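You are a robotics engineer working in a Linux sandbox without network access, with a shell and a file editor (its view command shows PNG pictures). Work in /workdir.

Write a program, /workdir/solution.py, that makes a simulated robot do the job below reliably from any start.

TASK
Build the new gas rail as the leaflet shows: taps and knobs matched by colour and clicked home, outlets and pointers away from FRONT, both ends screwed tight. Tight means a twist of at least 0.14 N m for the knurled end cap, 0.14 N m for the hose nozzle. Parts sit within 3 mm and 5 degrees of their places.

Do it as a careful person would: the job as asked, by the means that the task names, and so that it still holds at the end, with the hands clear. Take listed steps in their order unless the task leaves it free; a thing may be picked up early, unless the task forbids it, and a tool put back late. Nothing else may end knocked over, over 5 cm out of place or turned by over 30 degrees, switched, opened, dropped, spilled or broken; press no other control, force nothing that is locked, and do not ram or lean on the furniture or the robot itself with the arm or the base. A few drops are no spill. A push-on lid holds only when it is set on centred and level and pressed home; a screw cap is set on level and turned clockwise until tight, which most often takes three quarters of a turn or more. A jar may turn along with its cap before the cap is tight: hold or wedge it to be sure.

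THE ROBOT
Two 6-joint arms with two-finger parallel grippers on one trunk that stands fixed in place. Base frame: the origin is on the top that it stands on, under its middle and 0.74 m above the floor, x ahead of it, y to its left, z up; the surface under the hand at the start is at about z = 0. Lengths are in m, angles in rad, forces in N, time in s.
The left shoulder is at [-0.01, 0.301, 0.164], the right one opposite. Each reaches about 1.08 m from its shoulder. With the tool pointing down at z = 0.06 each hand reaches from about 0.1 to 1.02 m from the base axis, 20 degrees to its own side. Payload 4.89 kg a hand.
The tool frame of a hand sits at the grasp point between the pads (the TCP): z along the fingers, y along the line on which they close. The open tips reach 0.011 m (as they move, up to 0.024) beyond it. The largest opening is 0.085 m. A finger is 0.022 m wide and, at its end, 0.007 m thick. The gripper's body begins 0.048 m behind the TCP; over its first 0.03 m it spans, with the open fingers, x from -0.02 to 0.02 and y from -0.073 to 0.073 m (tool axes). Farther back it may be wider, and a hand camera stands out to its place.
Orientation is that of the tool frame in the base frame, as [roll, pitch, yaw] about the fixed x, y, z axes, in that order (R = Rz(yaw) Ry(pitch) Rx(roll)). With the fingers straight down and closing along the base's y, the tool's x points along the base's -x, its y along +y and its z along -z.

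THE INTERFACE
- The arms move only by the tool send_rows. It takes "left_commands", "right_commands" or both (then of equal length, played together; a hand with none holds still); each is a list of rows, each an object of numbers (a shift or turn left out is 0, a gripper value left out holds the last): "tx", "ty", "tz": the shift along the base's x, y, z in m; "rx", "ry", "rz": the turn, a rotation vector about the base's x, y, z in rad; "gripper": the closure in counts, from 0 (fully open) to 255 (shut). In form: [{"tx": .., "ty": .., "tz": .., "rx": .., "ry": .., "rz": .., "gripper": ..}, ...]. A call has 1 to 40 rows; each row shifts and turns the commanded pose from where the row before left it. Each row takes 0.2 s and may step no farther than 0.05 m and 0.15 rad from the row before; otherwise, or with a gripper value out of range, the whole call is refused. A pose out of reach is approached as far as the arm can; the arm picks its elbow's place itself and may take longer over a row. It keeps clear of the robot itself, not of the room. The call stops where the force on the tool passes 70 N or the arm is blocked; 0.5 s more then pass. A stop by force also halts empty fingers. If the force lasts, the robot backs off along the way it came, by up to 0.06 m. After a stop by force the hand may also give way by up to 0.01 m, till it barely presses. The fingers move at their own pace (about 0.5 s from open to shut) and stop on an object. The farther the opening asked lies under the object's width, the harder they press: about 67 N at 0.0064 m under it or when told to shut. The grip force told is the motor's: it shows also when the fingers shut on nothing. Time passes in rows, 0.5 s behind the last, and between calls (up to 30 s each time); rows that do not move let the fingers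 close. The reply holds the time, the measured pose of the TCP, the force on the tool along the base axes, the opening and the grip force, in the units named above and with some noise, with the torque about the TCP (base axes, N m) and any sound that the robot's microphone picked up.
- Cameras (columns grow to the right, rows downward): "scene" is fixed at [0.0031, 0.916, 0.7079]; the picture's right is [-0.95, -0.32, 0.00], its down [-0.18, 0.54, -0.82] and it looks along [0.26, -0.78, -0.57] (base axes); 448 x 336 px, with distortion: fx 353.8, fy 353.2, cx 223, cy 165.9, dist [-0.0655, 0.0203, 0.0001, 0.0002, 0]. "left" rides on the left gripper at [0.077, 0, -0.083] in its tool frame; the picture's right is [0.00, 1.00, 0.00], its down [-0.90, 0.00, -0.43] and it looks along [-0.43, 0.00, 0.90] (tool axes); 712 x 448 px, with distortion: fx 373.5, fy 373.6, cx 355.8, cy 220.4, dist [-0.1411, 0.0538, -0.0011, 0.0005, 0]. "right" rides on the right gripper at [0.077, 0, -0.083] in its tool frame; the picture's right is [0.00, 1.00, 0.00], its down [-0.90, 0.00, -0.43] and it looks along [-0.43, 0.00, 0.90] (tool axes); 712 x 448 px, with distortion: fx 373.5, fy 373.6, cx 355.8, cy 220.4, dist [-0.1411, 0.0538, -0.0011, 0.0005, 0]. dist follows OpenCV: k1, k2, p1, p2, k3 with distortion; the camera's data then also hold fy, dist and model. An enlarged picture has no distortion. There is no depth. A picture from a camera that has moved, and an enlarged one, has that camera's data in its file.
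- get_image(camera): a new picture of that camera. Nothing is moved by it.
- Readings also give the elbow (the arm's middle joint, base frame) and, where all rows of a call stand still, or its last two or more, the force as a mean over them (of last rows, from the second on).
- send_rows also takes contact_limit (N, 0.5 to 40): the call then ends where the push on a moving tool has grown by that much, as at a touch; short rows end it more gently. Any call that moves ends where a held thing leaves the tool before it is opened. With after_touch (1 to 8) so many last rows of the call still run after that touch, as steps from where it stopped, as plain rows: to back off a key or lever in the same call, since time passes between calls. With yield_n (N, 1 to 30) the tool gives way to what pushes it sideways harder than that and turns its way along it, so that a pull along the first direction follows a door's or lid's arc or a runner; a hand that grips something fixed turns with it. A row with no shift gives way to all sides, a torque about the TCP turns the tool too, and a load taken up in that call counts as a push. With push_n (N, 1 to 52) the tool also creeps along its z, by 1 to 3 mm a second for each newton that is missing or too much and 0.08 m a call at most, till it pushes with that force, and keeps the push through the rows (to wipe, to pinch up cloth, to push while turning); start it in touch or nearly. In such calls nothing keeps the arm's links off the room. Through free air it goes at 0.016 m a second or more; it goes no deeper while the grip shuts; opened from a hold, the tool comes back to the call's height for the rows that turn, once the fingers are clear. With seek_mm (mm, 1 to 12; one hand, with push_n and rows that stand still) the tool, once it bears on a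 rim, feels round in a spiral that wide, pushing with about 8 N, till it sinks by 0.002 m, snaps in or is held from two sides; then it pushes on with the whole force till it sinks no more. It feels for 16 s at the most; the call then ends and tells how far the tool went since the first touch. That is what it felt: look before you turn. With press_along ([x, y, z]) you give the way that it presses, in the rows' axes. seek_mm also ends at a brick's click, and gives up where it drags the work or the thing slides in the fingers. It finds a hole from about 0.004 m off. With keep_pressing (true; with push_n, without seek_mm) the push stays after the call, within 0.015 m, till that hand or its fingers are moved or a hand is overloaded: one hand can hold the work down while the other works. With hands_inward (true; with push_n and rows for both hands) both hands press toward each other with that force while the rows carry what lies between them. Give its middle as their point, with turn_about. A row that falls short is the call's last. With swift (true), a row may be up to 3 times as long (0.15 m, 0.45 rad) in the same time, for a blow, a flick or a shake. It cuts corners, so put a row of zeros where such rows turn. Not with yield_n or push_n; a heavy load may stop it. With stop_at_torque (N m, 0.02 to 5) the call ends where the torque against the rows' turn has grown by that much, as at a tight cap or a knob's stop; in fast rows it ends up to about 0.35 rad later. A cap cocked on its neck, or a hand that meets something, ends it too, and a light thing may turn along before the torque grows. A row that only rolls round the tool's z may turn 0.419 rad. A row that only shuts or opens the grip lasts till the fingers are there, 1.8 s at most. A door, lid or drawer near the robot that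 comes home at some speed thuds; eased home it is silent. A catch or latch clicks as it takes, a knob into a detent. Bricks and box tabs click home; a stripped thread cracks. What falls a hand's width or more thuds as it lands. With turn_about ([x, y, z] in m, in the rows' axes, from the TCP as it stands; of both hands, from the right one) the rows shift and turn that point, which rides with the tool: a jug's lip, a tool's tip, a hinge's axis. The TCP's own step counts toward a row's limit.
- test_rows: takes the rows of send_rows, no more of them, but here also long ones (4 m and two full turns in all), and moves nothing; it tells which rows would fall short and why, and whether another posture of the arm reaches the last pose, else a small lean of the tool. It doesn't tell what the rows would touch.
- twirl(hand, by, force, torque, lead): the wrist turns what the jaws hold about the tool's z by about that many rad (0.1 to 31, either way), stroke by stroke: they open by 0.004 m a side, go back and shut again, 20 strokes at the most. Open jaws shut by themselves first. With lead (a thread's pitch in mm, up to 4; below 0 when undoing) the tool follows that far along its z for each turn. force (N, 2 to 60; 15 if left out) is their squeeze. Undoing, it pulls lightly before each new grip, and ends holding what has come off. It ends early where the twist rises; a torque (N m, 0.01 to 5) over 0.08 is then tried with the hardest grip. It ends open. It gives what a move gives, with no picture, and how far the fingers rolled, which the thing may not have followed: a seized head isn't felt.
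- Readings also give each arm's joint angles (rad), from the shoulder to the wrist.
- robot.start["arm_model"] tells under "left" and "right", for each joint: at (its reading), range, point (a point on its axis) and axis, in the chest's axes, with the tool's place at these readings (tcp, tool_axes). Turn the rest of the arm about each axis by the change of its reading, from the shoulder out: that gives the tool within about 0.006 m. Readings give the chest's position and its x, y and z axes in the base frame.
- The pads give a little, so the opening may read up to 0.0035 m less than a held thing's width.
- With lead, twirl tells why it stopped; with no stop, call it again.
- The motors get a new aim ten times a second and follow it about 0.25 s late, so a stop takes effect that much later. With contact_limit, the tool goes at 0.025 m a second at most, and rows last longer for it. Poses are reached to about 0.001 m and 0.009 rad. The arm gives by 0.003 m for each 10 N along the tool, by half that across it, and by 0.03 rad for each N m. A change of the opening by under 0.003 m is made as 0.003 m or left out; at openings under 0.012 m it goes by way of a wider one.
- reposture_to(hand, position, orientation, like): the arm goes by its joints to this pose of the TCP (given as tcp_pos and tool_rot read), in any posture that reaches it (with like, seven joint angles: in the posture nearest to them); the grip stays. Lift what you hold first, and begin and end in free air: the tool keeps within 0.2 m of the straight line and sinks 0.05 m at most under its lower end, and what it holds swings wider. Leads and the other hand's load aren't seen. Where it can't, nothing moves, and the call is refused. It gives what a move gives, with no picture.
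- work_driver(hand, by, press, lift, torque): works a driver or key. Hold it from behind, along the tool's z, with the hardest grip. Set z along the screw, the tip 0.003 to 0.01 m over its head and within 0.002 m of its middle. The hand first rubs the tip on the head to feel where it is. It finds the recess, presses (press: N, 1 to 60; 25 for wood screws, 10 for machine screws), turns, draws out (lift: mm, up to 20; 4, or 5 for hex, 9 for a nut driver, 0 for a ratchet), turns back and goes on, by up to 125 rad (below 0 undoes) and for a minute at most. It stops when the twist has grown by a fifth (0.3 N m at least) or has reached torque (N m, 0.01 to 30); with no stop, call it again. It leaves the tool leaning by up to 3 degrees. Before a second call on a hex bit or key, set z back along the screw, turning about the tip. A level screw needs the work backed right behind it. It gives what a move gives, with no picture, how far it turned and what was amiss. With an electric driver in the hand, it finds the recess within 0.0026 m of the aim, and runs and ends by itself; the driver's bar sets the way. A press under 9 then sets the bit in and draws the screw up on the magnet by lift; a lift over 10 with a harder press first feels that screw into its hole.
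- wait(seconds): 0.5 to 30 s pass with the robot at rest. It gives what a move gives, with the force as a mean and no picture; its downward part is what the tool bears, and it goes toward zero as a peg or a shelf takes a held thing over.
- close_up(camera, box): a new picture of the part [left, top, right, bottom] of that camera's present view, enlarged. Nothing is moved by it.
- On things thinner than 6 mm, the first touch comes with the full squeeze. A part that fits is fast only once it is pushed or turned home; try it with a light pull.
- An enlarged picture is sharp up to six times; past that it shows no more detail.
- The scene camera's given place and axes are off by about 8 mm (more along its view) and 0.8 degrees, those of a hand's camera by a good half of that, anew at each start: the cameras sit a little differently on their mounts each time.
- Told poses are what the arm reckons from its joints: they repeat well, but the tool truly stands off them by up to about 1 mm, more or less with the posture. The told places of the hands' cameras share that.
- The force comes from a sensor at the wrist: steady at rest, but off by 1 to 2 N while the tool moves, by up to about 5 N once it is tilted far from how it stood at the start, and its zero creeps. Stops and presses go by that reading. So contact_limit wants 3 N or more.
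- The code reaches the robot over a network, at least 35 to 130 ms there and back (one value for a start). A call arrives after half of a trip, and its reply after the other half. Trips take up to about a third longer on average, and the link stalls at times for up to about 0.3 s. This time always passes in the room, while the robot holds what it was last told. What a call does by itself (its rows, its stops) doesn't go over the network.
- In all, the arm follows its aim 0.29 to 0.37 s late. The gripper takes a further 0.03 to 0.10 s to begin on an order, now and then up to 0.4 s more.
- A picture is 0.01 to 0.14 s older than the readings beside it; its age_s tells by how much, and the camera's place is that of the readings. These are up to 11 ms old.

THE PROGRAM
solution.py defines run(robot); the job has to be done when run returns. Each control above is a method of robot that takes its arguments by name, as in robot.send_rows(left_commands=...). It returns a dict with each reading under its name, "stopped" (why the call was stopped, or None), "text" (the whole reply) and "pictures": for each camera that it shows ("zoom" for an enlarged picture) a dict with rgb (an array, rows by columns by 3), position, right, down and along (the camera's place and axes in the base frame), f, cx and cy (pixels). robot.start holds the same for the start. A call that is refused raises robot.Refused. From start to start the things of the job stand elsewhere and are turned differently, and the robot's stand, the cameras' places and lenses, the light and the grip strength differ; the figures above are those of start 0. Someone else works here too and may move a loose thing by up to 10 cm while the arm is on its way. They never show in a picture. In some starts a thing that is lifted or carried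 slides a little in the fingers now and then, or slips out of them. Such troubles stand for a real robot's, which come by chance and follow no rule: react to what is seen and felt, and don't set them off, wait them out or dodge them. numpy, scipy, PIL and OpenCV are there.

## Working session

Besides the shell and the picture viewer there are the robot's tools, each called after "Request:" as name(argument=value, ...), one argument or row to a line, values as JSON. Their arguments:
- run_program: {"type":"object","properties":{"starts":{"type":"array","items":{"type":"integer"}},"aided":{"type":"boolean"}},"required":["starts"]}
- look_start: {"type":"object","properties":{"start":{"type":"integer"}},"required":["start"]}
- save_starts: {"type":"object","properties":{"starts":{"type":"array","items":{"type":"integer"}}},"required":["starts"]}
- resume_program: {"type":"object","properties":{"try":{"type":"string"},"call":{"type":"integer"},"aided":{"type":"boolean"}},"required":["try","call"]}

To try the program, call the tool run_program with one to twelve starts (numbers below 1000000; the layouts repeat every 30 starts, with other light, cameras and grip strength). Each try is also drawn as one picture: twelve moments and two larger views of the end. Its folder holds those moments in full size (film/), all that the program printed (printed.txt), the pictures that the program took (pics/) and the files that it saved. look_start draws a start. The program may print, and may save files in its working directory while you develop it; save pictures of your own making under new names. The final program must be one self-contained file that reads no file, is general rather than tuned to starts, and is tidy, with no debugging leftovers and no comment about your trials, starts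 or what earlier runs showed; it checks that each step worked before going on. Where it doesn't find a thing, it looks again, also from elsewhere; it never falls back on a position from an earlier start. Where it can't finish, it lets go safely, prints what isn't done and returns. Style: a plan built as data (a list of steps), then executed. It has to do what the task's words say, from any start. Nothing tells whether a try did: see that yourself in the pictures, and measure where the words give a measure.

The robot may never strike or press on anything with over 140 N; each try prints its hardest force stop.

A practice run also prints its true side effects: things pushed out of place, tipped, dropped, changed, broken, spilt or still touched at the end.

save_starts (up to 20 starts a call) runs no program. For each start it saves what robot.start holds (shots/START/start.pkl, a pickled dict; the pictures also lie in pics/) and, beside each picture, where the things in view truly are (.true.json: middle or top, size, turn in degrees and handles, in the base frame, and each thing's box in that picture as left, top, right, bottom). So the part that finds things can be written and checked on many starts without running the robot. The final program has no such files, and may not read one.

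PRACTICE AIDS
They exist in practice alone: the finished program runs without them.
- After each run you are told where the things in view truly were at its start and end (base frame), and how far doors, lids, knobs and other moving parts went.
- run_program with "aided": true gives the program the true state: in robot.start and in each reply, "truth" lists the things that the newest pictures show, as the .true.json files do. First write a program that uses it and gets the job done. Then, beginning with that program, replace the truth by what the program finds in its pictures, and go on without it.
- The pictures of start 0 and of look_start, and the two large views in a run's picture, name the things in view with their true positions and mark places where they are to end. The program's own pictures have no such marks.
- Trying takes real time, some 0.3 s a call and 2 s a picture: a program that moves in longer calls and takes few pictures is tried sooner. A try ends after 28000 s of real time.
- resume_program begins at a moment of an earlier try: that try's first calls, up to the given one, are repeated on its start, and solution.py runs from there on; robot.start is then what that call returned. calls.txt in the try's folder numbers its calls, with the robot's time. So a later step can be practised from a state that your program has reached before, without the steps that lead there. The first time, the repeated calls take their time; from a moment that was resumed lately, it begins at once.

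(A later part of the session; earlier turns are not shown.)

View /workdir/v/a.png

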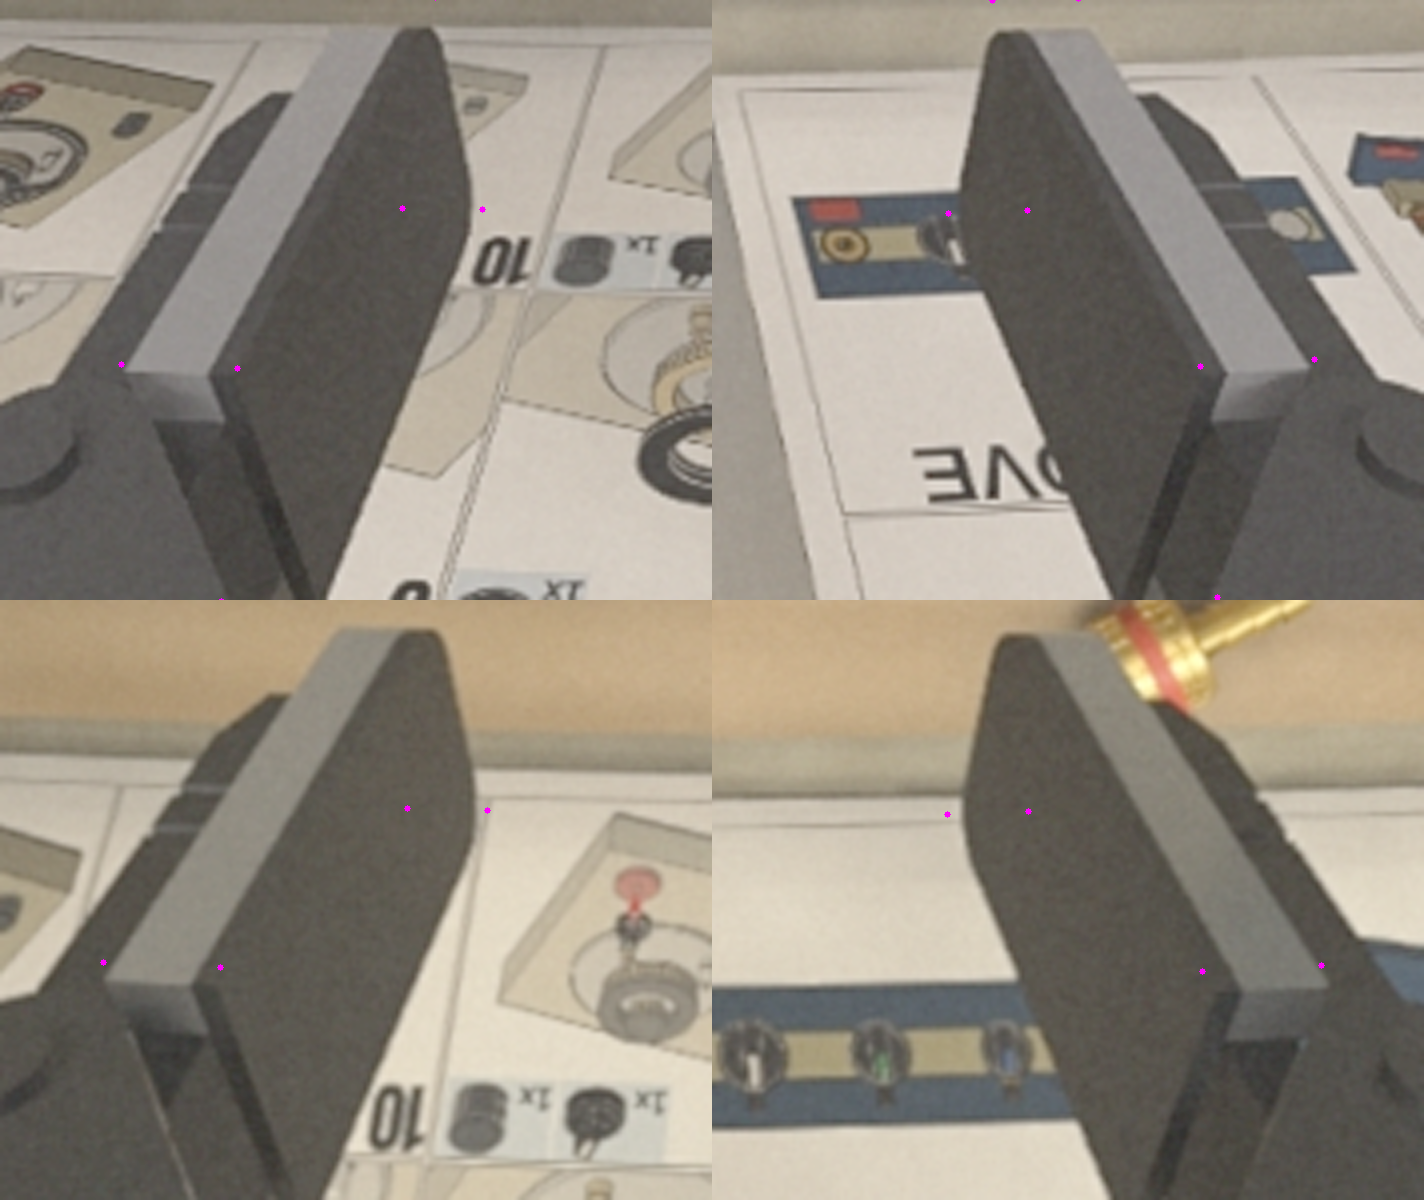

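```bash
cd /workdir && ls && wc -l src/*.py && cat mk.sh && cat src/p0_head.py src/p1_geometry.py src/p2_shapes.py
```

```text
__pycache__
cal.pkl
collect13.py
cs.py
data.py
dev.py
devlib.py
dv.py
geo1.py
geo2.py
geo3.py
gt.pkl
lay.py
layouts.txt
main.py
mk.sh
ov.py
pics
runs
sheet.py
shots
solution.py
src
start0
t1.py
t_b.py
t_big.py
t_blob.py
t_cal.py
t_f.py
t_gt.py
t_part.py
t_plan.py
tab.py
v
vis0.py
x0.pkl
   13 src/p0_head.py
  125 src/p1_geometry.py
  161 src/p2_shapes.py
  315 src/p3_vision.py
  180 src/p4_arms.py
   99 src/p5_grips.py
  434 src/p6_job.py
   47 src/p7_plan.py
 1374 total
cat /workdir/src/p*.py > /workdir/main.py
"""Builds the gas rail: nozzle and end cap screwed on, then taps, ignition switches and knobs."""
from dataclasses import dataclass
from functools import cached_property
from itertools import product
from operator import itemgetter

import cv2
import numpy as np
from numpy.linalg import inv, norm
from scipy.optimize import least_squares
from scipy.spatial import ConvexHull
from scipy.spatial.transform import Rotation

# ---------------------------------------------------------------- geometry

MM = 1e-3
DEG = np.pi / 180
X, Y, Z = np.eye(3)


def turn(vector):
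    return Rotation.from_rotvec(vector).as_matrix()


def turn_between(before, after):
    """Rotation vector, in base axes, that takes one frame's axes to the other's."""
    return Rotation.from_matrix(after[:3, :3] @ before[:3, :3].T).as_rotvec()


def frame(position=(0, 0, 0), rotation=np.eye(3)):
    result = np.zeros(np.broadcast_shapes(np.shape(position)[:-1], rotation.shape[:-2]) + (4, 4))
    result[..., :3, :3], result[..., :3, 3], result[..., 3, 3] = rotation, position, 1
    return result


def spins(count):
    """Frames turned about z in equal steps, once round."""
    return frame(rotation=turn(np.outer(np.arange(count) * 2 * np.pi / count, Z)))


def shifted(pose, shift):
    return frame(shift) @ pose


def apply(pose, points):
    """The points as placed by a pose, or by each of a stack of poses."""
    return points @ np.swapaxes(pose[..., :3, :3], -1, -2) + (pose[:3, 3] if pose.ndim == 2 else pose[:, None, :3, 3])


def unit(vectors):
    return vectors / (norm(vectors, axis=-1, keepdims=True) + 1e-12)


def angle(a, b):
    return np.arccos(np.clip(unit(a) @ unit(b), -1, 1))


def align(a, b):
    """The smallest rotation that takes direction a to direction b."""
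    axis = np.cross(a, b)
    return turn(unit(axis if norm(axis) > 1e-9 else np.cross(a, [.3, .5, .8])) * angle(a, b))


def ramp(value, zero, one):
    return np.clip((value - zero) / (one - zero), 0, 1)


# ---------------------------------------------------------------- shapes (measures in mm)

def ring(radius, z, y=0, count=36):
    a = np.linspace(0, 2 * np.pi, count + 1)
    return np.c_[radius * np.cos(a), y + radius * np.sin(a), np.full(count + 1, z)] * MM


def lathe(*profile, y=0):
    return np.vstack([ring(radius, z, y)[:-1] for radius, z in profile])


def block(low, high, rounding=0):
    corners = np.array(list(product(*zip(np.add(low, rounding), np.subtract(high, rounding)))))
    outward = np.array(list(product((-1, 1), repeat=3)))
    fan = unit(np.array(list(product((0, 1), repeat=3)))[1:]) * rounding
    return (corners[:, None] + outward[:, None] * fan).reshape(-1, 3) * MM


def rectangle(x0, x1, y0, y1, z):
    return np.array([[x0, y0, z], [x1, y0, z], [x1, y1, z], [x0, y1, z], [x0, y0, z]]) * MM


def resample(line, pitch):
    """Evenly spaced points of a polyline, and its direction at each."""
    run = np.r_[0, np.cumsum(norm(np.diff(line, axis=0), axis=1))]
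    at = np.arange(pitch / 2, run[-1], pitch)
    i = np.searchsorted(run, at) - 1
    direction = unit(line[i + 1] - line[i])
    return line[i] + direction * (at - run[i])[:, None], direction


def dots(*lines):
    return np.vstack([resample(line, 3 * MM)[0] for line in lines])


class Shape:
    """A rigid thing in its own frame: convex solids, lines on them and spots of known colour."""

    def __init__(self, solids, lines=(), spots=(), pitch=1.0):
        self.solids, self.pitch = solids, pitch * MM
        self.lines = [resample(line, self.pitch) for line in lines]
        self.faces = [np.unique(ConvexHull(s).equations.round(6), axis=0) for s in solids]
        self.points = np.vstack(solids)
        self.middle = (solids[0].min(0) + solids[0].max(0)) / 2
        self.spots = [(name, points, np.array([self.outward(p) for p in points])) for name, points in spots]

    def outward(self, point):
        nearest = [faces[(faces @ np.r_[point, 1]).argmax()] for faces in self.faces]
        return min(nearest, key=lambda face: face @ np.r_[point, 1])[:3]

    def hides(self, points, eye):
        hidden = np.zeros(len(points), bool)
        for faces in self.faces:
            height = points @ faces[:, :3].T + faces[:, 3] + 0.2 * MM
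            climb = (eye - points) @ faces[:, :3].T + 1e-12
            cross = -height / climb
            hidden |= np.where(climb < 0, cross, 0).max(1).clip(0) < np.where(climb > 0, cross, 1).min(1)
        return hidden

    def outline(self, eye):
        """The edge points that are seen from the eye, and the edges' directions."""
        pieces = list(self.lines)
        for solid in self.solids:
            seen = (solid - eye) @ align(Z, solid.mean(0) - eye)
            hull = cv2.convexHull(np.float32(seen[:, :2] / seen[:, 2:] * 1e3), returnPoints=False).ravel()
            pieces.append(resample(solid[np.r_[hull, hull[0]]], self.pitch))
        points, directions = map(np.vstack, zip(*pieces))
        keep = ~self.hides(points, eye)
        return points[keep], directions[keep]


COLOURS = ('blue', 'green', 'white')
SOCKET_Y = dict(blue=75, green=0, white=-75)
STUD_Y = dict(nozzle=-140, cap=140)


def rail_shape():
    """The manifold on its plate; x points away from FRONT, z = 0 is the table."""
    solids = [block((-40, -165, 12), (40, 165, 24), 1.5), block((-12, -155, 46), (12, 155, 70), 2)]
    lines = []
    for size, y in enumerate(SOCKET_Y.values()):
        solids.append(lathe((12, 70), (12, 83), (11, 84), y=y))
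        lines += [ring(6 + size, 84, y), ring(12, 72, y), ring(12, 81, y)]
    for y in STUD_Y.values():
        solids += [lathe((11, 70), (11, 74), y=y), lathe((6, 74), (6, 88.5), (5, 90), y=y)]
        lines += [ring(11, 74, y), ring(5, 90, y)]
    return Shape(solids, lines, [('blue', dots(rectangle(-34, 34, -110, 110, 24))),
                                 ('red', dots(rectangle(-34, -26, -152, -132, 24)))], pitch=2)


def cap_shape():
    return Shape([lathe((11.8, 0), (12.8, 1.2), (12.8, 20.8), (11.8, 22))],
                 [ring(11.8, 22), ring(12.8, 20.8), ring(12.8, 16.7), ring(12.8, 1.2), ring(5.8, 0)],
                 [('steel', dots(ring(8, 22), ring(3, 22))), ('plain', dots(ring(5.5, 22), ring(2, 22))),
                  ('hollow', dots(ring(4.5, 0))), ('plain', dots(ring(8.8, 0))),
                  ('ribbed', dots(*(ring(12.8, z) for z in (4, 7, 10, 13))))])


def nozzle_shape():
    barb = [lathe((5.4, z), (4.2, z + 7)) for z in (21, 28, 35, 42)]
    return Shape([lathe((12.2, 0), (13.2, 1.2), (13.2, 20), (12.2, 21))] + barb,
                 [ring(13.7, 8), ring(13.7, 13), ring(5.8, 0)],
                 [('brass', dots(ring(13.3, 4), ring(9, 21))), ('red', dots(ring(13.7, 10.5))),
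                  ('brass', dots(*(ring(4.9, z) for z in (25, 32, 39, 46))))])


def switch_shape():
    return Shape([lathe((13.8, 0), (14.6, .8), (14.6, 10.2), (13.8, 11))],
                 [ring(4.5, 11), ring(4.5, 0), ring(14.7, 5.5)],
                 [('red', dots(ring(10, 11), ring(10, 0), ring(14.7, 2.5), ring(14.7, 8.5)))])


def tap_shape(colour):
    size = COLOURS.index(colour)
    a = 12 + size / 2
    outlet = [solid @ align(X, Z) + 9.5 * MM * Z
              for solid in (lathe((6, a), (6, a + 6)), lathe((4.5, a + 6), (4.5, a + 16)))]
    band = [rectangle(-a - .4, a + .4, -a - .4, a + .4, z) for z in (14, 15, 16, 17, 18)]
    return Shape([block((-a, -a, 0), (a, a, 24), 1.5), lathe((4, 24), (4, 48), (3.3, 49)),
                  lathe((5 + size, -12), (5 + size, 0))] + outlet,
                 [ring(3.3, 49), band[0], band[4]],
                 [('brass', dots(rectangle(-a, a, -a, a, 7), rectangle(-8, 8, -8, 8, 24), ring(4, 36))),
                  ('brass', dots(*(ring(4.5, a + z) for z in (8, 11, 14))) @ align(X, Z) + 9.5 * MM * Z),
                  (colour, dots(*band[1:4]))])


def knob_shape(colour):
    r = 16 + 2.5 * COLOURS.index(colour)
    return Shape([lathe((r, 0), (r, 11.5), (r - 3.5, 16)), block((2.5 - r, -5.5, 14), (r - 2.5, 5.5, 27), 2)],
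                 [rectangle(0, r - 4, -2.6, 2.6, 27), ring(r, 11.5)],
                 [('black', dots(ring(r - 5, 16), ring(r - 2, 14), ring(r - 5, 0), rectangle(5 - r, -2, -1, 1, 27))),
                  (colour, dots(rectangle(2, r - 6, -.8, .8, 27)))])


RAIL = rail_shape()
BOARD = Shape([block((-155, -400, 0), (155, 400, 12)), block((-120, 225, 12), (100, 275, 28))], pitch=4)

# Room round the board that is kept clear of: the table, the leaflets behind, and the things at either end.
SURROUNDINGS = [block((-900, -900, -10), (900, 900, 0)),
                np.vstack([rectangle(173, 500, -700, 700, 0), rectangle(320, 500, -700, 700, 270)]),
                block((-160, -900, 0), (300, -403, 85)), block((-160, -900, 0), (300, -430, 125)),
                block((-100, 475, 0), (300, 900, 50)), block((-200, 600, 0), (300, 900, 150))]


def hand_shape(opening):
    """The fingers, in the tool's frame, as far as they hide things from the hand's camera."""
    half, tip = opening / MM / 2, finger_reach(opening) / MM
    pad = block((-11.5, half, tip - 1), (11.5, half + 8, tip)), block((-12, half, tip - 39), (12, half + 16, tip - 36))
    link = block((-20, half + 2, tip - 40), (20, half + 24, tip - 36)), block((-20, 10, -65), (20, 73, -50))
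    return Shape([np.vstack(piece) * [1, side, 1] for piece in (pad, link) for side in (1, -1)])


def hand_balls(opening):
    """Balls that cover the hand, its camera and the wrist: x, y, z and radius in the tool's frame."""
    half, tip = opening / MM / 2, finger_reach(opening) / MM
    finger = [(x, half + y, tip - z, 0) for x in (-11, 0, 11) for y, z in ((0, 0), (7.5, 0), (4, 9), (11, 18), (14, 34))]
    finger += [(x, half + 8, tip - 45, 6) for x in (-14, 0, 14)] + [(x, half + 25, tip - 51, 8) for x in (-6, 6)]
    finger += [(0, 43 + half / 2, -52, 14), (0, 56, -78, 14), (0, 15, -93, 31)]
    body = [(0, 0, -z, radius) for z, radius in ((125, 42), (165, 42), (205, 45), (242, 60))]
    camera = [(85, 0, -98, 22), (58, 0, -115, 18), (-38, 0, -100, 24)]
    return np.vstack([finger, np.multiply(finger, [1, -1, 1, 1]), body, camera]) * MM


def finger_reach(opening):
    """How far the finger tips reach beyond the TCP."""
    return np.interp(opening, [0.035, 0.05, 0.07, 0.085], [0.024, 0.021, 0.0165, 0.011])


# ---------------------------------------------------------------- the parts

@dataclass(eq=False)
class Kind:
    """A sort of part. Its frame has z up and x along its outlet or pointer, as it sits on the rail."""
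    name: str
    family: str
    shape: Shape
    rests: list        # its own directions that may point up while it lies loose
    width: float       # between the pads
    patch: np.ndarray  # where the pads should bear, seen along y; the finger tips stay above its lower edge
    entry: float       # the height at which it meets its seat
    home: float        # the height at which it is fast

    @property
    def round(self):
        return self.family in ('nozzle', 'cap', 'switch')

    @property
    def proud(self):
        """How far above its home it rests before it is fastened."""
        return dict(nozzle=5, cap=5, switch=0.5, tap=1, knob=1.5)[self.family] * MM


def leaning(*degrees, towards=(X,)):
    return [np.cos(a * DEG) * Z + np.sin(a * DEG) * side for a in degrees for side in towards]


def patch(half, low, high):
    return np.array(list(product(np.linspace(-half, half, 5 if half else 1), [0], np.linspace(low, high, 9)))) * MM


NOZZLE = Kind('hose nozzle', 'nozzle', nozzle_shape(), leaning(0, 90), 0.027, patch(0, 1, 20), 0.090, 0.074)
CAP = Kind('end cap', 'cap', cap_shape(), leaning(0, 90, 180), 0.026, patch(0, 1, 21), 0.090, 0.074)
SWITCH = Kind('ignition switch', 'switch', switch_shape(), leaning(0, 20, 35, 50, 90), 0.030, patch(0, 0, 11), 0.133, 0.108)
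TAPS = {colour: Kind(f'{colour} tap', 'tap', tap_shape(colour), [Z, X, Y, -Y], 0.024 + size * MM, patch(9, 2, 22), 0.096, 0.084)
        for size, colour in enumerate(COLOURS)}
KNOBS = {colour: Kind(f'{colour} knob', 'knob', knob_shape(colour), [Z, -Z], 0.011, patch(9, 17.5, 26), 0.133, 0.1215)
         for colour in COLOURS}
KINDS = [NOZZLE, CAP, SWITCH, *TAPS.values(), *KNOBS.values()]


@dataclass(eq=False)
class Thing:
    """A part that has been seen."""
    kind: Kind
    pose: np.ndarray
    score: float = 1.0

    @property
    def middle(self):
        return apply(self.pose, self.kind.shape.middle)


@dataclass(eq=False)
class Seat:
    """A place on the rail, and the kind of part that belongs there."""
    kind: Kind
    y: float

    def pose(self, rail):
        return rail @ frame([0, self.y * MM, self.kind.home])
```

```bash
cd /workdir && cat src/p3_vision.py
```

```text
# ---------------------------------------------------------------- vision

WOOD = np.array([0.22, 0.35])    # log(R/G), log(G/B) of the work board in neutral light
HUE_WEIGHTS = np.float32([[.45, 1.2, .7], [.45, -1.2, .7], [.45, 0, -1.4]])    # hue counts more than shade

TESTS = dict(
    red=lambda a, b, l, e: ramp(a, .45, .75) * ramp(b, .75, .5),
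    brass=lambda a, b, l, e: ramp(b, .42, .62) * ramp(a, .65, .45),
    blue=lambda a, b, l, e: ramp(b, .05, -.25),
    green=lambda a, b, l, e: ramp(a, 0, -.25) * ramp(b, -.05, .15),
    white=lambda a, b, l, e: ramp(b, .5, .3) * ramp(b, -.25, -.1) * ramp(a, -.2, -.08) * ramp(l, -.7, -.4),
    steel=lambda a, b, l, e: ramp(a + b, .5, .35) * ramp(l, -.9, -.6),
    black=lambda a, b, l, e: ramp(l, -.3, -.6) * ramp(abs(a) + abs(b), .55, .35),
    plain=lambda a, b, l, e: ramp(e, .008, .004),
    hollow=lambda a, b, l, e: np.maximum(ramp(e, .005, .01), ramp(l, -.7, -1)))


class Camera:
    """What has been learnt about a hand's camera: the error of its mount and its colour cast."""

    def __init__(self):
        self.mount = np.zeros(6)
        self.tint = np.array([0, 0, 4.65])


class View:
    """A picture with its lens and place."""

    def __init__(self, picture, camera):
        self.camera, self.rgb = camera, picture['rgb']
        axes = np.c_[picture['right'], picture['down'], picture['along']]
        self.told = frame(picture['position'], Rotation.from_matrix(axes).as_matrix())
        self.focal = np.array([picture['f'], picture.get('fy', picture['f'])])
        self.centre = np.array([picture['cx'], picture['cy']])
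        self.lens = np.array(picture.get('dist', np.zeros(5)), float)
        self.size = np.array(self.rgb.shape[1::-1])
        self.roots = cv2.GaussianBlur(np.sqrt(np.float32(self.rgb) / 255), (0, 0), 0.8)
        self.smooth = self.roots @ HUE_WEIGHTS
        self.screens = []    # (shape, pose) of things that may stand in the way
        self.grains = {}
        self.open_ground = False    # whether bare ground is expected round a part

    @property
    def pose(self):
        return self.told @ frame(self.camera.mount[:3], turn(self.camera.mount[3:]))

    def pixels(self, points):
        seen = apply(inv(self.pose), points)
        x, y = np.moveaxis(seen[..., :2] / seen[..., 2:].clip(1e-3), -1, 0)
        k1, k2, p1, p2, _ = self.lens
        r2 = x * x + y * y
        gain = 1 + k1 * r2 + k2 * r2 * r2
        return np.stack([x * gain + 2 * p1 * x * y + p2 * (r2 + 2 * x * x),
                         y * gain + p1 * (r2 + 2 * y * y) + 2 * p2 * x * y], -1) * self.focal + self.centre

    def ground(self, pixels, z):
        """Where the rays through these pixels come to the height z."""
        flat = (np.reshape(pixels, (-1, 1, 2)) - self.centre) / self.focal
        flat = cv2.undistortPoints(flat, np.eye(3), self.lens).reshape(-1, 2)
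        rays, eye = np.c_[flat, np.ones(len(flat))] @ self.pose[:3, :3].T, self.pose[:3, 3]
        return eye + rays * ((z - eye[2]) / rays[:, 2:].clip(None, -1e-3))

    def scale(self, points):
        """Pixels per mm at these points."""
        return self.focal[0] * MM / apply(inv(self.pose), points)[..., 2].clip(1e-3)

    def inside(self, pixels):
        return ((pixels > 3) & (pixels < self.size - 4)).all(-1)

    def clear(self, points):
        seen = self.inside(self.pixels(points))
        for shape, pose in self.screens:
            seen &= ~shape.hides(apply(inv(pose), points), apply(inv(pose), self.pose[:3, 3]))
        return seen

    @cached_property
    def tones(self):
        logs = np.log(255 * self.roots ** 2 + 4)
        tones = logs[..., 0] - logs[..., 1], logs[..., 1] - logs[..., 2], logs.mean(2)
        slopes = [cv2.Sobel(cv2.GaussianBlur(self.roots.mean(2), (0, 0), 1), -1, *order) / 8 for order in ((1, 0), (0, 1))]
        busy = cv2.GaussianBlur(np.hypot(*slopes), (0, 0), 2)
        return [tone - np.float32(tint) for tone, tint in zip(tones, self.camera.tint)] + [busy]

    def colour(self, name):
        return np.float32(TESTS[name](*self.tones))

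    def grain(self, blur, spread=0):
        """The direction of the edges at each pixel, as the cosine and sine of twice its angle."""
        key = max(0.5, round(2 * blur) / 2), max(0.7, round(spread))
        if key not in self.grains:
            image = cv2.GaussianBlur(self.smooth, (0, 0), key[0])
            gx, gy = (cv2.Sobel(image, -1, *order) * (key[0] + 1) / 8 for order in ((1, 0), (0, 1)))
            xx, xy, yy = (cv2.GaussianBlur((a * b).sum(2), (0, 0), key[1]) for a, b in ((gx, gx), (gx, gy), (gy, gy)))
            self.grains[key] = np.dstack([xx - yy, 2 * xy]) / (xx + yy + 0.015 ** 2)[..., None]
        return self.grains[key]

    def normals(self, points, directions):
        return unit(self.pixels(points + 0.1 * MM * directions) - self.pixels(points))[:, ::-1] * [-1, 1]

    def outline(self, shape, pose):
        """The shape's visible edge points in its own frame, their pixels and the normals there."""
        points, directions = shape.outline(apply(inv(pose), self.pose[:3, 3]))
        keep = self.clear(apply(pose, points))
        points, directions = points[keep], directions[keep]
        placed = apply(pose, points)
        return points, self.pixels(placed), self.normals(placed, directions @ pose[:3, :3].T)

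    def spots(self, shape, pose):
        """For each of the shape's kinds of surface, the places where it should show."""
        eye = apply(inv(pose), self.pose[:3, 3])
        for name, points, outward in shape.spots:
            seen = ~shape.hides(points, eye) & self.clear(apply(pose, points))
            seen &= outward @ unit(eye) > (0.75 if name == 'ribbed' else 0.25)
            if seen.sum() > 1:
                yield name, apply(pose, points[seen])

    def halo(self, shape, pose):
        """Pixels just outside the shape's silhouette."""
        mask = np.zeros(self.rgb.shape[:2], np.uint8)
        margin = int(np.clip(4 * self.scale(apply(pose, shape.middle)), 8, 60))
        for solid in shape.solids:
            hull = cv2.convexHull(np.int32(self.pixels(apply(pose, solid)).clip(-2000, 2000)))
            cv2.polylines(cv2.fillConvexPoly(mask, hull, 1), [hull], True, 1, margin)
        borders = cv2.findContours(mask, cv2.RETR_EXTERNAL, cv2.CHAIN_APPROX_NONE)[0]
        return np.vstack(borders)[::margin // 2, 0]

    def edges(self, pixels, normals, reach):
        """How far along each normal the nearest strong edge lies, and how sure that is."""
        steps = np.linspace(-1, 1, 41) * reach[:, None]
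        slope = 0
        for side, ahead in product((-2, 0, 2), (-0.7, 0.7)):
            at = (pixels + side * normals[:, ::-1] * [-1, 1])[:, None] + (steps + ahead)[..., None] * normals[:, None]
            slope += np.sign(ahead) / 4.2 * cv2.remap(self.smooth, np.float32(at), None, cv2.INTER_CUBIC,
                                                      borderMode=cv2.BORDER_REPLICATE)
        slope = norm(slope, axis=2)
        before, here, after = slope[:, :-2], slope[:, 1:-1], slope[:, 2:]
        merit = (here >= before) * (here > after) * np.sqrt(here) * np.exp(-1.5 * np.linspace(-1, 1, 41)[1:-1] ** 2)
        best = np.arange(len(pixels)), merit.argmax(1)
        a, b, c = before[best], here[best], after[best]
        offset = steps[:, 1:-1][best] + ((a - c) / (2 * (a - 2 * b + c) - 1e-9)).clip(-.5, .5) * reach / 20
        return offset, (merit[best] > 0) * ramp(b, 0.006, 0.025)


def sample(image, pixels):
    columns, rows = np.moveaxis(np.rint(pixels).astype(int), -1, 0)
    return image[rows.clip(0, image.shape[0] - 1), columns.clip(0, image.shape[1] - 1)]


def agreement(view, shape, pose, blur, shifts=np.zeros((1, 2))):
    """How well edges and surfaces bear out the shape at this pose (0 to 1), for each shift of the picture."""
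    def lined_up(grain, pixels, normals):
        wanted = np.c_[normals[:, 0] ** 2 - normals[:, 1] ** 2, 2 * normals.prod(1)]
        return (sample(grain, pixels + shifts[:, None]) * wanted).sum(2).clip(-0.3).mean(1)

    _, pixels, normals = view.outline(shape, pose)
    if len(pixels) < 12:
        return np.zeros(len(shifts))
    scale = view.scale(apply(pose, shape.middle))
    result = lined_up(view.grain(blur * scale), pixels, normals).clip(0)
    for name, points in view.spots(shape, pose):
        pixels = view.pixels(points)
        if name == 'ribbed':
            share = lined_up(view.grain(0, scale), pixels, view.normals(points, pose[:3, 2]))
        else:
            share = TESTS[name](*(sample(tone, pixels + shifts[:, None]) for tone in view.tones)).mean(1)
        result *= 0.3 + 0.7 * ramp(share, 0.1, 0.6)
    if view.open_ground:
        around = [sample(tone, view.halo(shape, pose) + shifts[:, None]) for tone in view.tones]
        result *= (TESTS['plain'](*around) * (1 - TESTS[shape.spots[0][0]](*around) * (shape.spots[0][0] != 'steel'))).mean(1)
    return result


def score(view, shape, pose):
    return agreement(view, shape, pose, 0.2)[0]


def slide(view, shape, pose, reach, step=1.25):
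    """Slides the shape across the picture, by up to reach mm, to where it agrees best."""
    middle = apply(pose, shape.middle)
    steps = np.arange(-reach, reach + 0.1, step) * view.scale(middle)
    shifts = np.array(list(product(steps, steps)))
    merit = agreement(view, shape, pose, 0.45 * step, shifts)
    return merit.max(), shifted(pose, view.ground(view.pixels(middle) + shifts[merit.argmax()], middle[2])[0] - middle)


def nudged(pose, pivot, change, axes=np.eye(3)):
    """The pose shifted (mm) along and turned (degrees) about the axes, round the pivot."""
    return frame(pivot + axes @ change[:3] * MM, turn(axes @ change[3:] * DEG)) @ shifted(pose, -pivot)


def refine(views, shape, guess, slack, reaches=(2, 1.5, 1, 0.7, 0.5), axes=np.eye(3), start=None):
    """Draws the outline onto the pictures' edges; slack is how far the guess may be off (mm, degrees)."""
    pivot, stiffness = apply(guess, shape.middle), 1 / np.square(slack)
    pose = guess if start is None else start
    change = np.r_[(apply(pose, shape.middle) - pivot) @ axes / MM, turn_between(guess, pose) @ axes / DEG]
    for reach in reaches:
        matrix, vector = np.diag(stiffness), -change * stiffness
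        trials = [nudged(guess, pivot, change + step, axes) for step in 0.01 * np.eye(6)]
        for view in views:
            points, pixels, normals = view.outline(shape, pose)
            if len(points) < 12:
                continue
            scale = view.scale(apply(pose, points))
            offset, weight = view.edges(pixels, normals, np.maximum(reach * scale, 2))
            moved = view.pixels(np.array([apply(trial, points) for trial in trials]))
            slopes = ((moved - pixels) * normals).sum(2) / 0.01 / scale
            weight = weight / (1 + (offset / scale / (0.3 * reach)) ** 2) * 0.6 * shape.pitch / MM
            matrix += slopes * weight @ slopes.T
            vector += slopes * weight @ (offset / scale)
        change = change + np.linalg.solve(matrix, vector)
        pose = nudged(guess, pivot, change, axes)
    return pose


def polish(view, shape, guesses, slack, axes=np.eye(3), rounds=10):
    """Refines each guess, then shakes the best one out of false fits; returns its score and pose."""
    def attempt(guess, start):
        pose = refine([view], shape, guess, slack, axes=axes, start=start)
        return score(view, shape, pose), pose, guess

    chance = np.random.default_rng(0)
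    best = max((attempt(guess, guess) for guess in guesses), key=itemgetter(0))
    for _ in range(rounds):
        shake = chance.normal(size=6) * np.minimum(slack, [1.2, 1.2, 1.2, 4, 4, 4])
        best = max(best, attempt(best[2], nudged(best[1], apply(best[1], shape.middle), shake, axes)), key=itemgetter(0))
    return best[:2]


def blobs(view):
    """Small things that stand out from their surroundings: (pixel, shares of some colours), strongest first."""
    scale = view.scale(view.ground(view.centre, 0.02))[0]
    ground = cv2.medianBlur(np.uint8(255 * view.roots), int(35 * scale) * 2 + 1) / np.float32(255)
    contrast = norm(view.smooth - ground @ HUE_WEIGHTS, axis=2).clip(0, 0.15)
    soft = cv2.GaussianBlur(contrast, (0, 0), 10 * scale)
    xx, xy, yy = (cv2.Sobel(soft, -1, *order) / 4 for order in ((2, 0), (1, 1), (0, 2)))
    merit = -((xx + yy) / 2 + np.hypot((xx - yy) / 2, xy)) * (10 * scale) ** 2
    peaks = np.argwhere((merit == cv2.dilate(merit, np.ones((int(24 * scale),) * 2))) & (merit > 0.012))[:, ::-1]
    shares = {name: cv2.GaussianBlur(view.colour(name), (0, 0), 8 * scale) for name in ('red', 'black', 'brass')}
    return [(peak, {name: sample(share, peak) for name, share in shares.items()})
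            for peak in sorted(peaks, key=lambda peak: -sample(merit, peak))]


def suspects(shares):
    """The kinds of part that a blob with these shares of colour may be."""
    likely = dict(switch=shares['red'] > .25, knob=shares['black'] > .25, tap=shares['brass'] > .03,
                  nozzle=shares['brass'] > .03, cap=shares['red'] < .25 and shares['brass'] < .15)
    return [kind for kind in KINDS if likely[kind.family]]


def recognise(view, kind, pixel, levels):
    """The best fit of a loose part of this kind near a pixel, resting at one of the levels."""
    shape = kind.shape
    body = shape.points[shape.points[:, 2] >= 0] - shape.middle

    def resting(rotation, pixel, level):
        return frame(view.ground(pixel, level - (body @ rotation[2]).min())[0] - rotation @ shape.middle, rotation)

    view.open_ground, guesses = True, []
    for level, up in product(levels, kind.rests):
        for spin in spins(1 if kind.round and abs(up[2]) > 0.99 else 24):
            guesses.append(slide(view, shape, resting(spin[:3, :3] @ align(up, Z), pixel, level), 20))
    guesses.sort(key=itemgetter(0))
    if guesses[-1][0] < 0.08:
        return Thing(kind, guesses[-1][1], 0)
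    merit, pose = polish(view, shape, [pose for _, pose in guesses[-6:]], [5, 5, 1.5, 4, 4, 10])
    if angle(pose[:3, 2], Z) < 8 * DEG:
        pose = nudged(pose, apply(pose, shape.middle), np.r_[0, 0, 0, np.cross(pose[:3, 2], Z) / DEG])
    return Thing(kind, pose, merit)


def fit_rail(view, guess, reach=10):
    pose = slide(view, RAIL, guess, reach, reach / 8)[1]
    pose = refine([view], RAIL, pose, [5, 5, 0.7, 0.1, 0.1, 2], (4, 3, 2, 1.5, 1, 0.7, 0.5))
    return score(view, RAIL, pose), pose


def rail_guesses(view):
    """Poses of the rail, either way round, for each blue patch of about its plate's size."""
    blue = cv2.morphologyEx(np.uint8(view.colour('blue') > 0.5), cv2.MORPH_CLOSE, np.ones((41, 41)))
    for border in cv2.findContours(blue, cv2.RETR_EXTERNAL, cv2.CHAIN_APPROX_SIMPLE)[0]:
        corners = cv2.boxPoints(cv2.minAreaRect(np.float32(view.ground(border, 0.024)[:, :2] / MM))) * MM
        across, along = sorted(np.diff(corners[:3], axis=0), key=norm)
        if 0.05 < norm(across) < 0.12 and 0.27 < norm(along) < 0.38:
            yield from frame([*corners.mean(0), 0], turn(np.arctan2(-along[0], along[1]) * Z)) @ spins(2)


def balance_colours(view, board):
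    """Learns the camera's colour cast from the bare wood."""
    points = apply(board, np.array(list(product(range(-140, 141, 10), range(-390, 391, 10), [12]))) * MM)
    pixels = view.pixels(points[view.clear(points)])
    view.camera.tint = view.camera.tint + [np.median(sample(tone, pixels)) for tone in view.tones[:3]] - np.r_[WOOD, 0]
    del view.tones


def calibrate(views, rail):
    """Sets the camera's mount so that all views show the rail at one place; returns that and the misfit (mm)."""
    camera, sightings = views[0].camera, []
    for view in views:
        pose = slide(view, RAIL, rail, 20, 2.5)[1]
        pose = refine([view], RAIL, pose, [10, 10, 8, 2, 2, 2], (5, 4, 3, 2, 2, 1.5, 1, 1))
        points, pixels, normals = view.outline(RAIL, pose)
        sightings.append((view, points, pixels, normals / view.scale(apply(pose, points))[:, None]))

    def placed(x):
        return nudged(rail, rail[:3, 3], np.r_[x[6:8], 0, 0, 0, x[8]])

    def misfit(x):
        camera.mount = x[:6] * np.repeat([MM, DEG], 3)
        return np.concatenate([((view.pixels(apply(placed(x), points)) - pixels) * normals).sum(1)
                               for view, points, pixels, normals in sightings] + [x[:6] / np.repeat([5, 0.6], 3)])

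    best = least_squares(misfit, np.zeros(9)).x
    return placed(best), np.sqrt(np.mean(misfit(best) ** 2))
```

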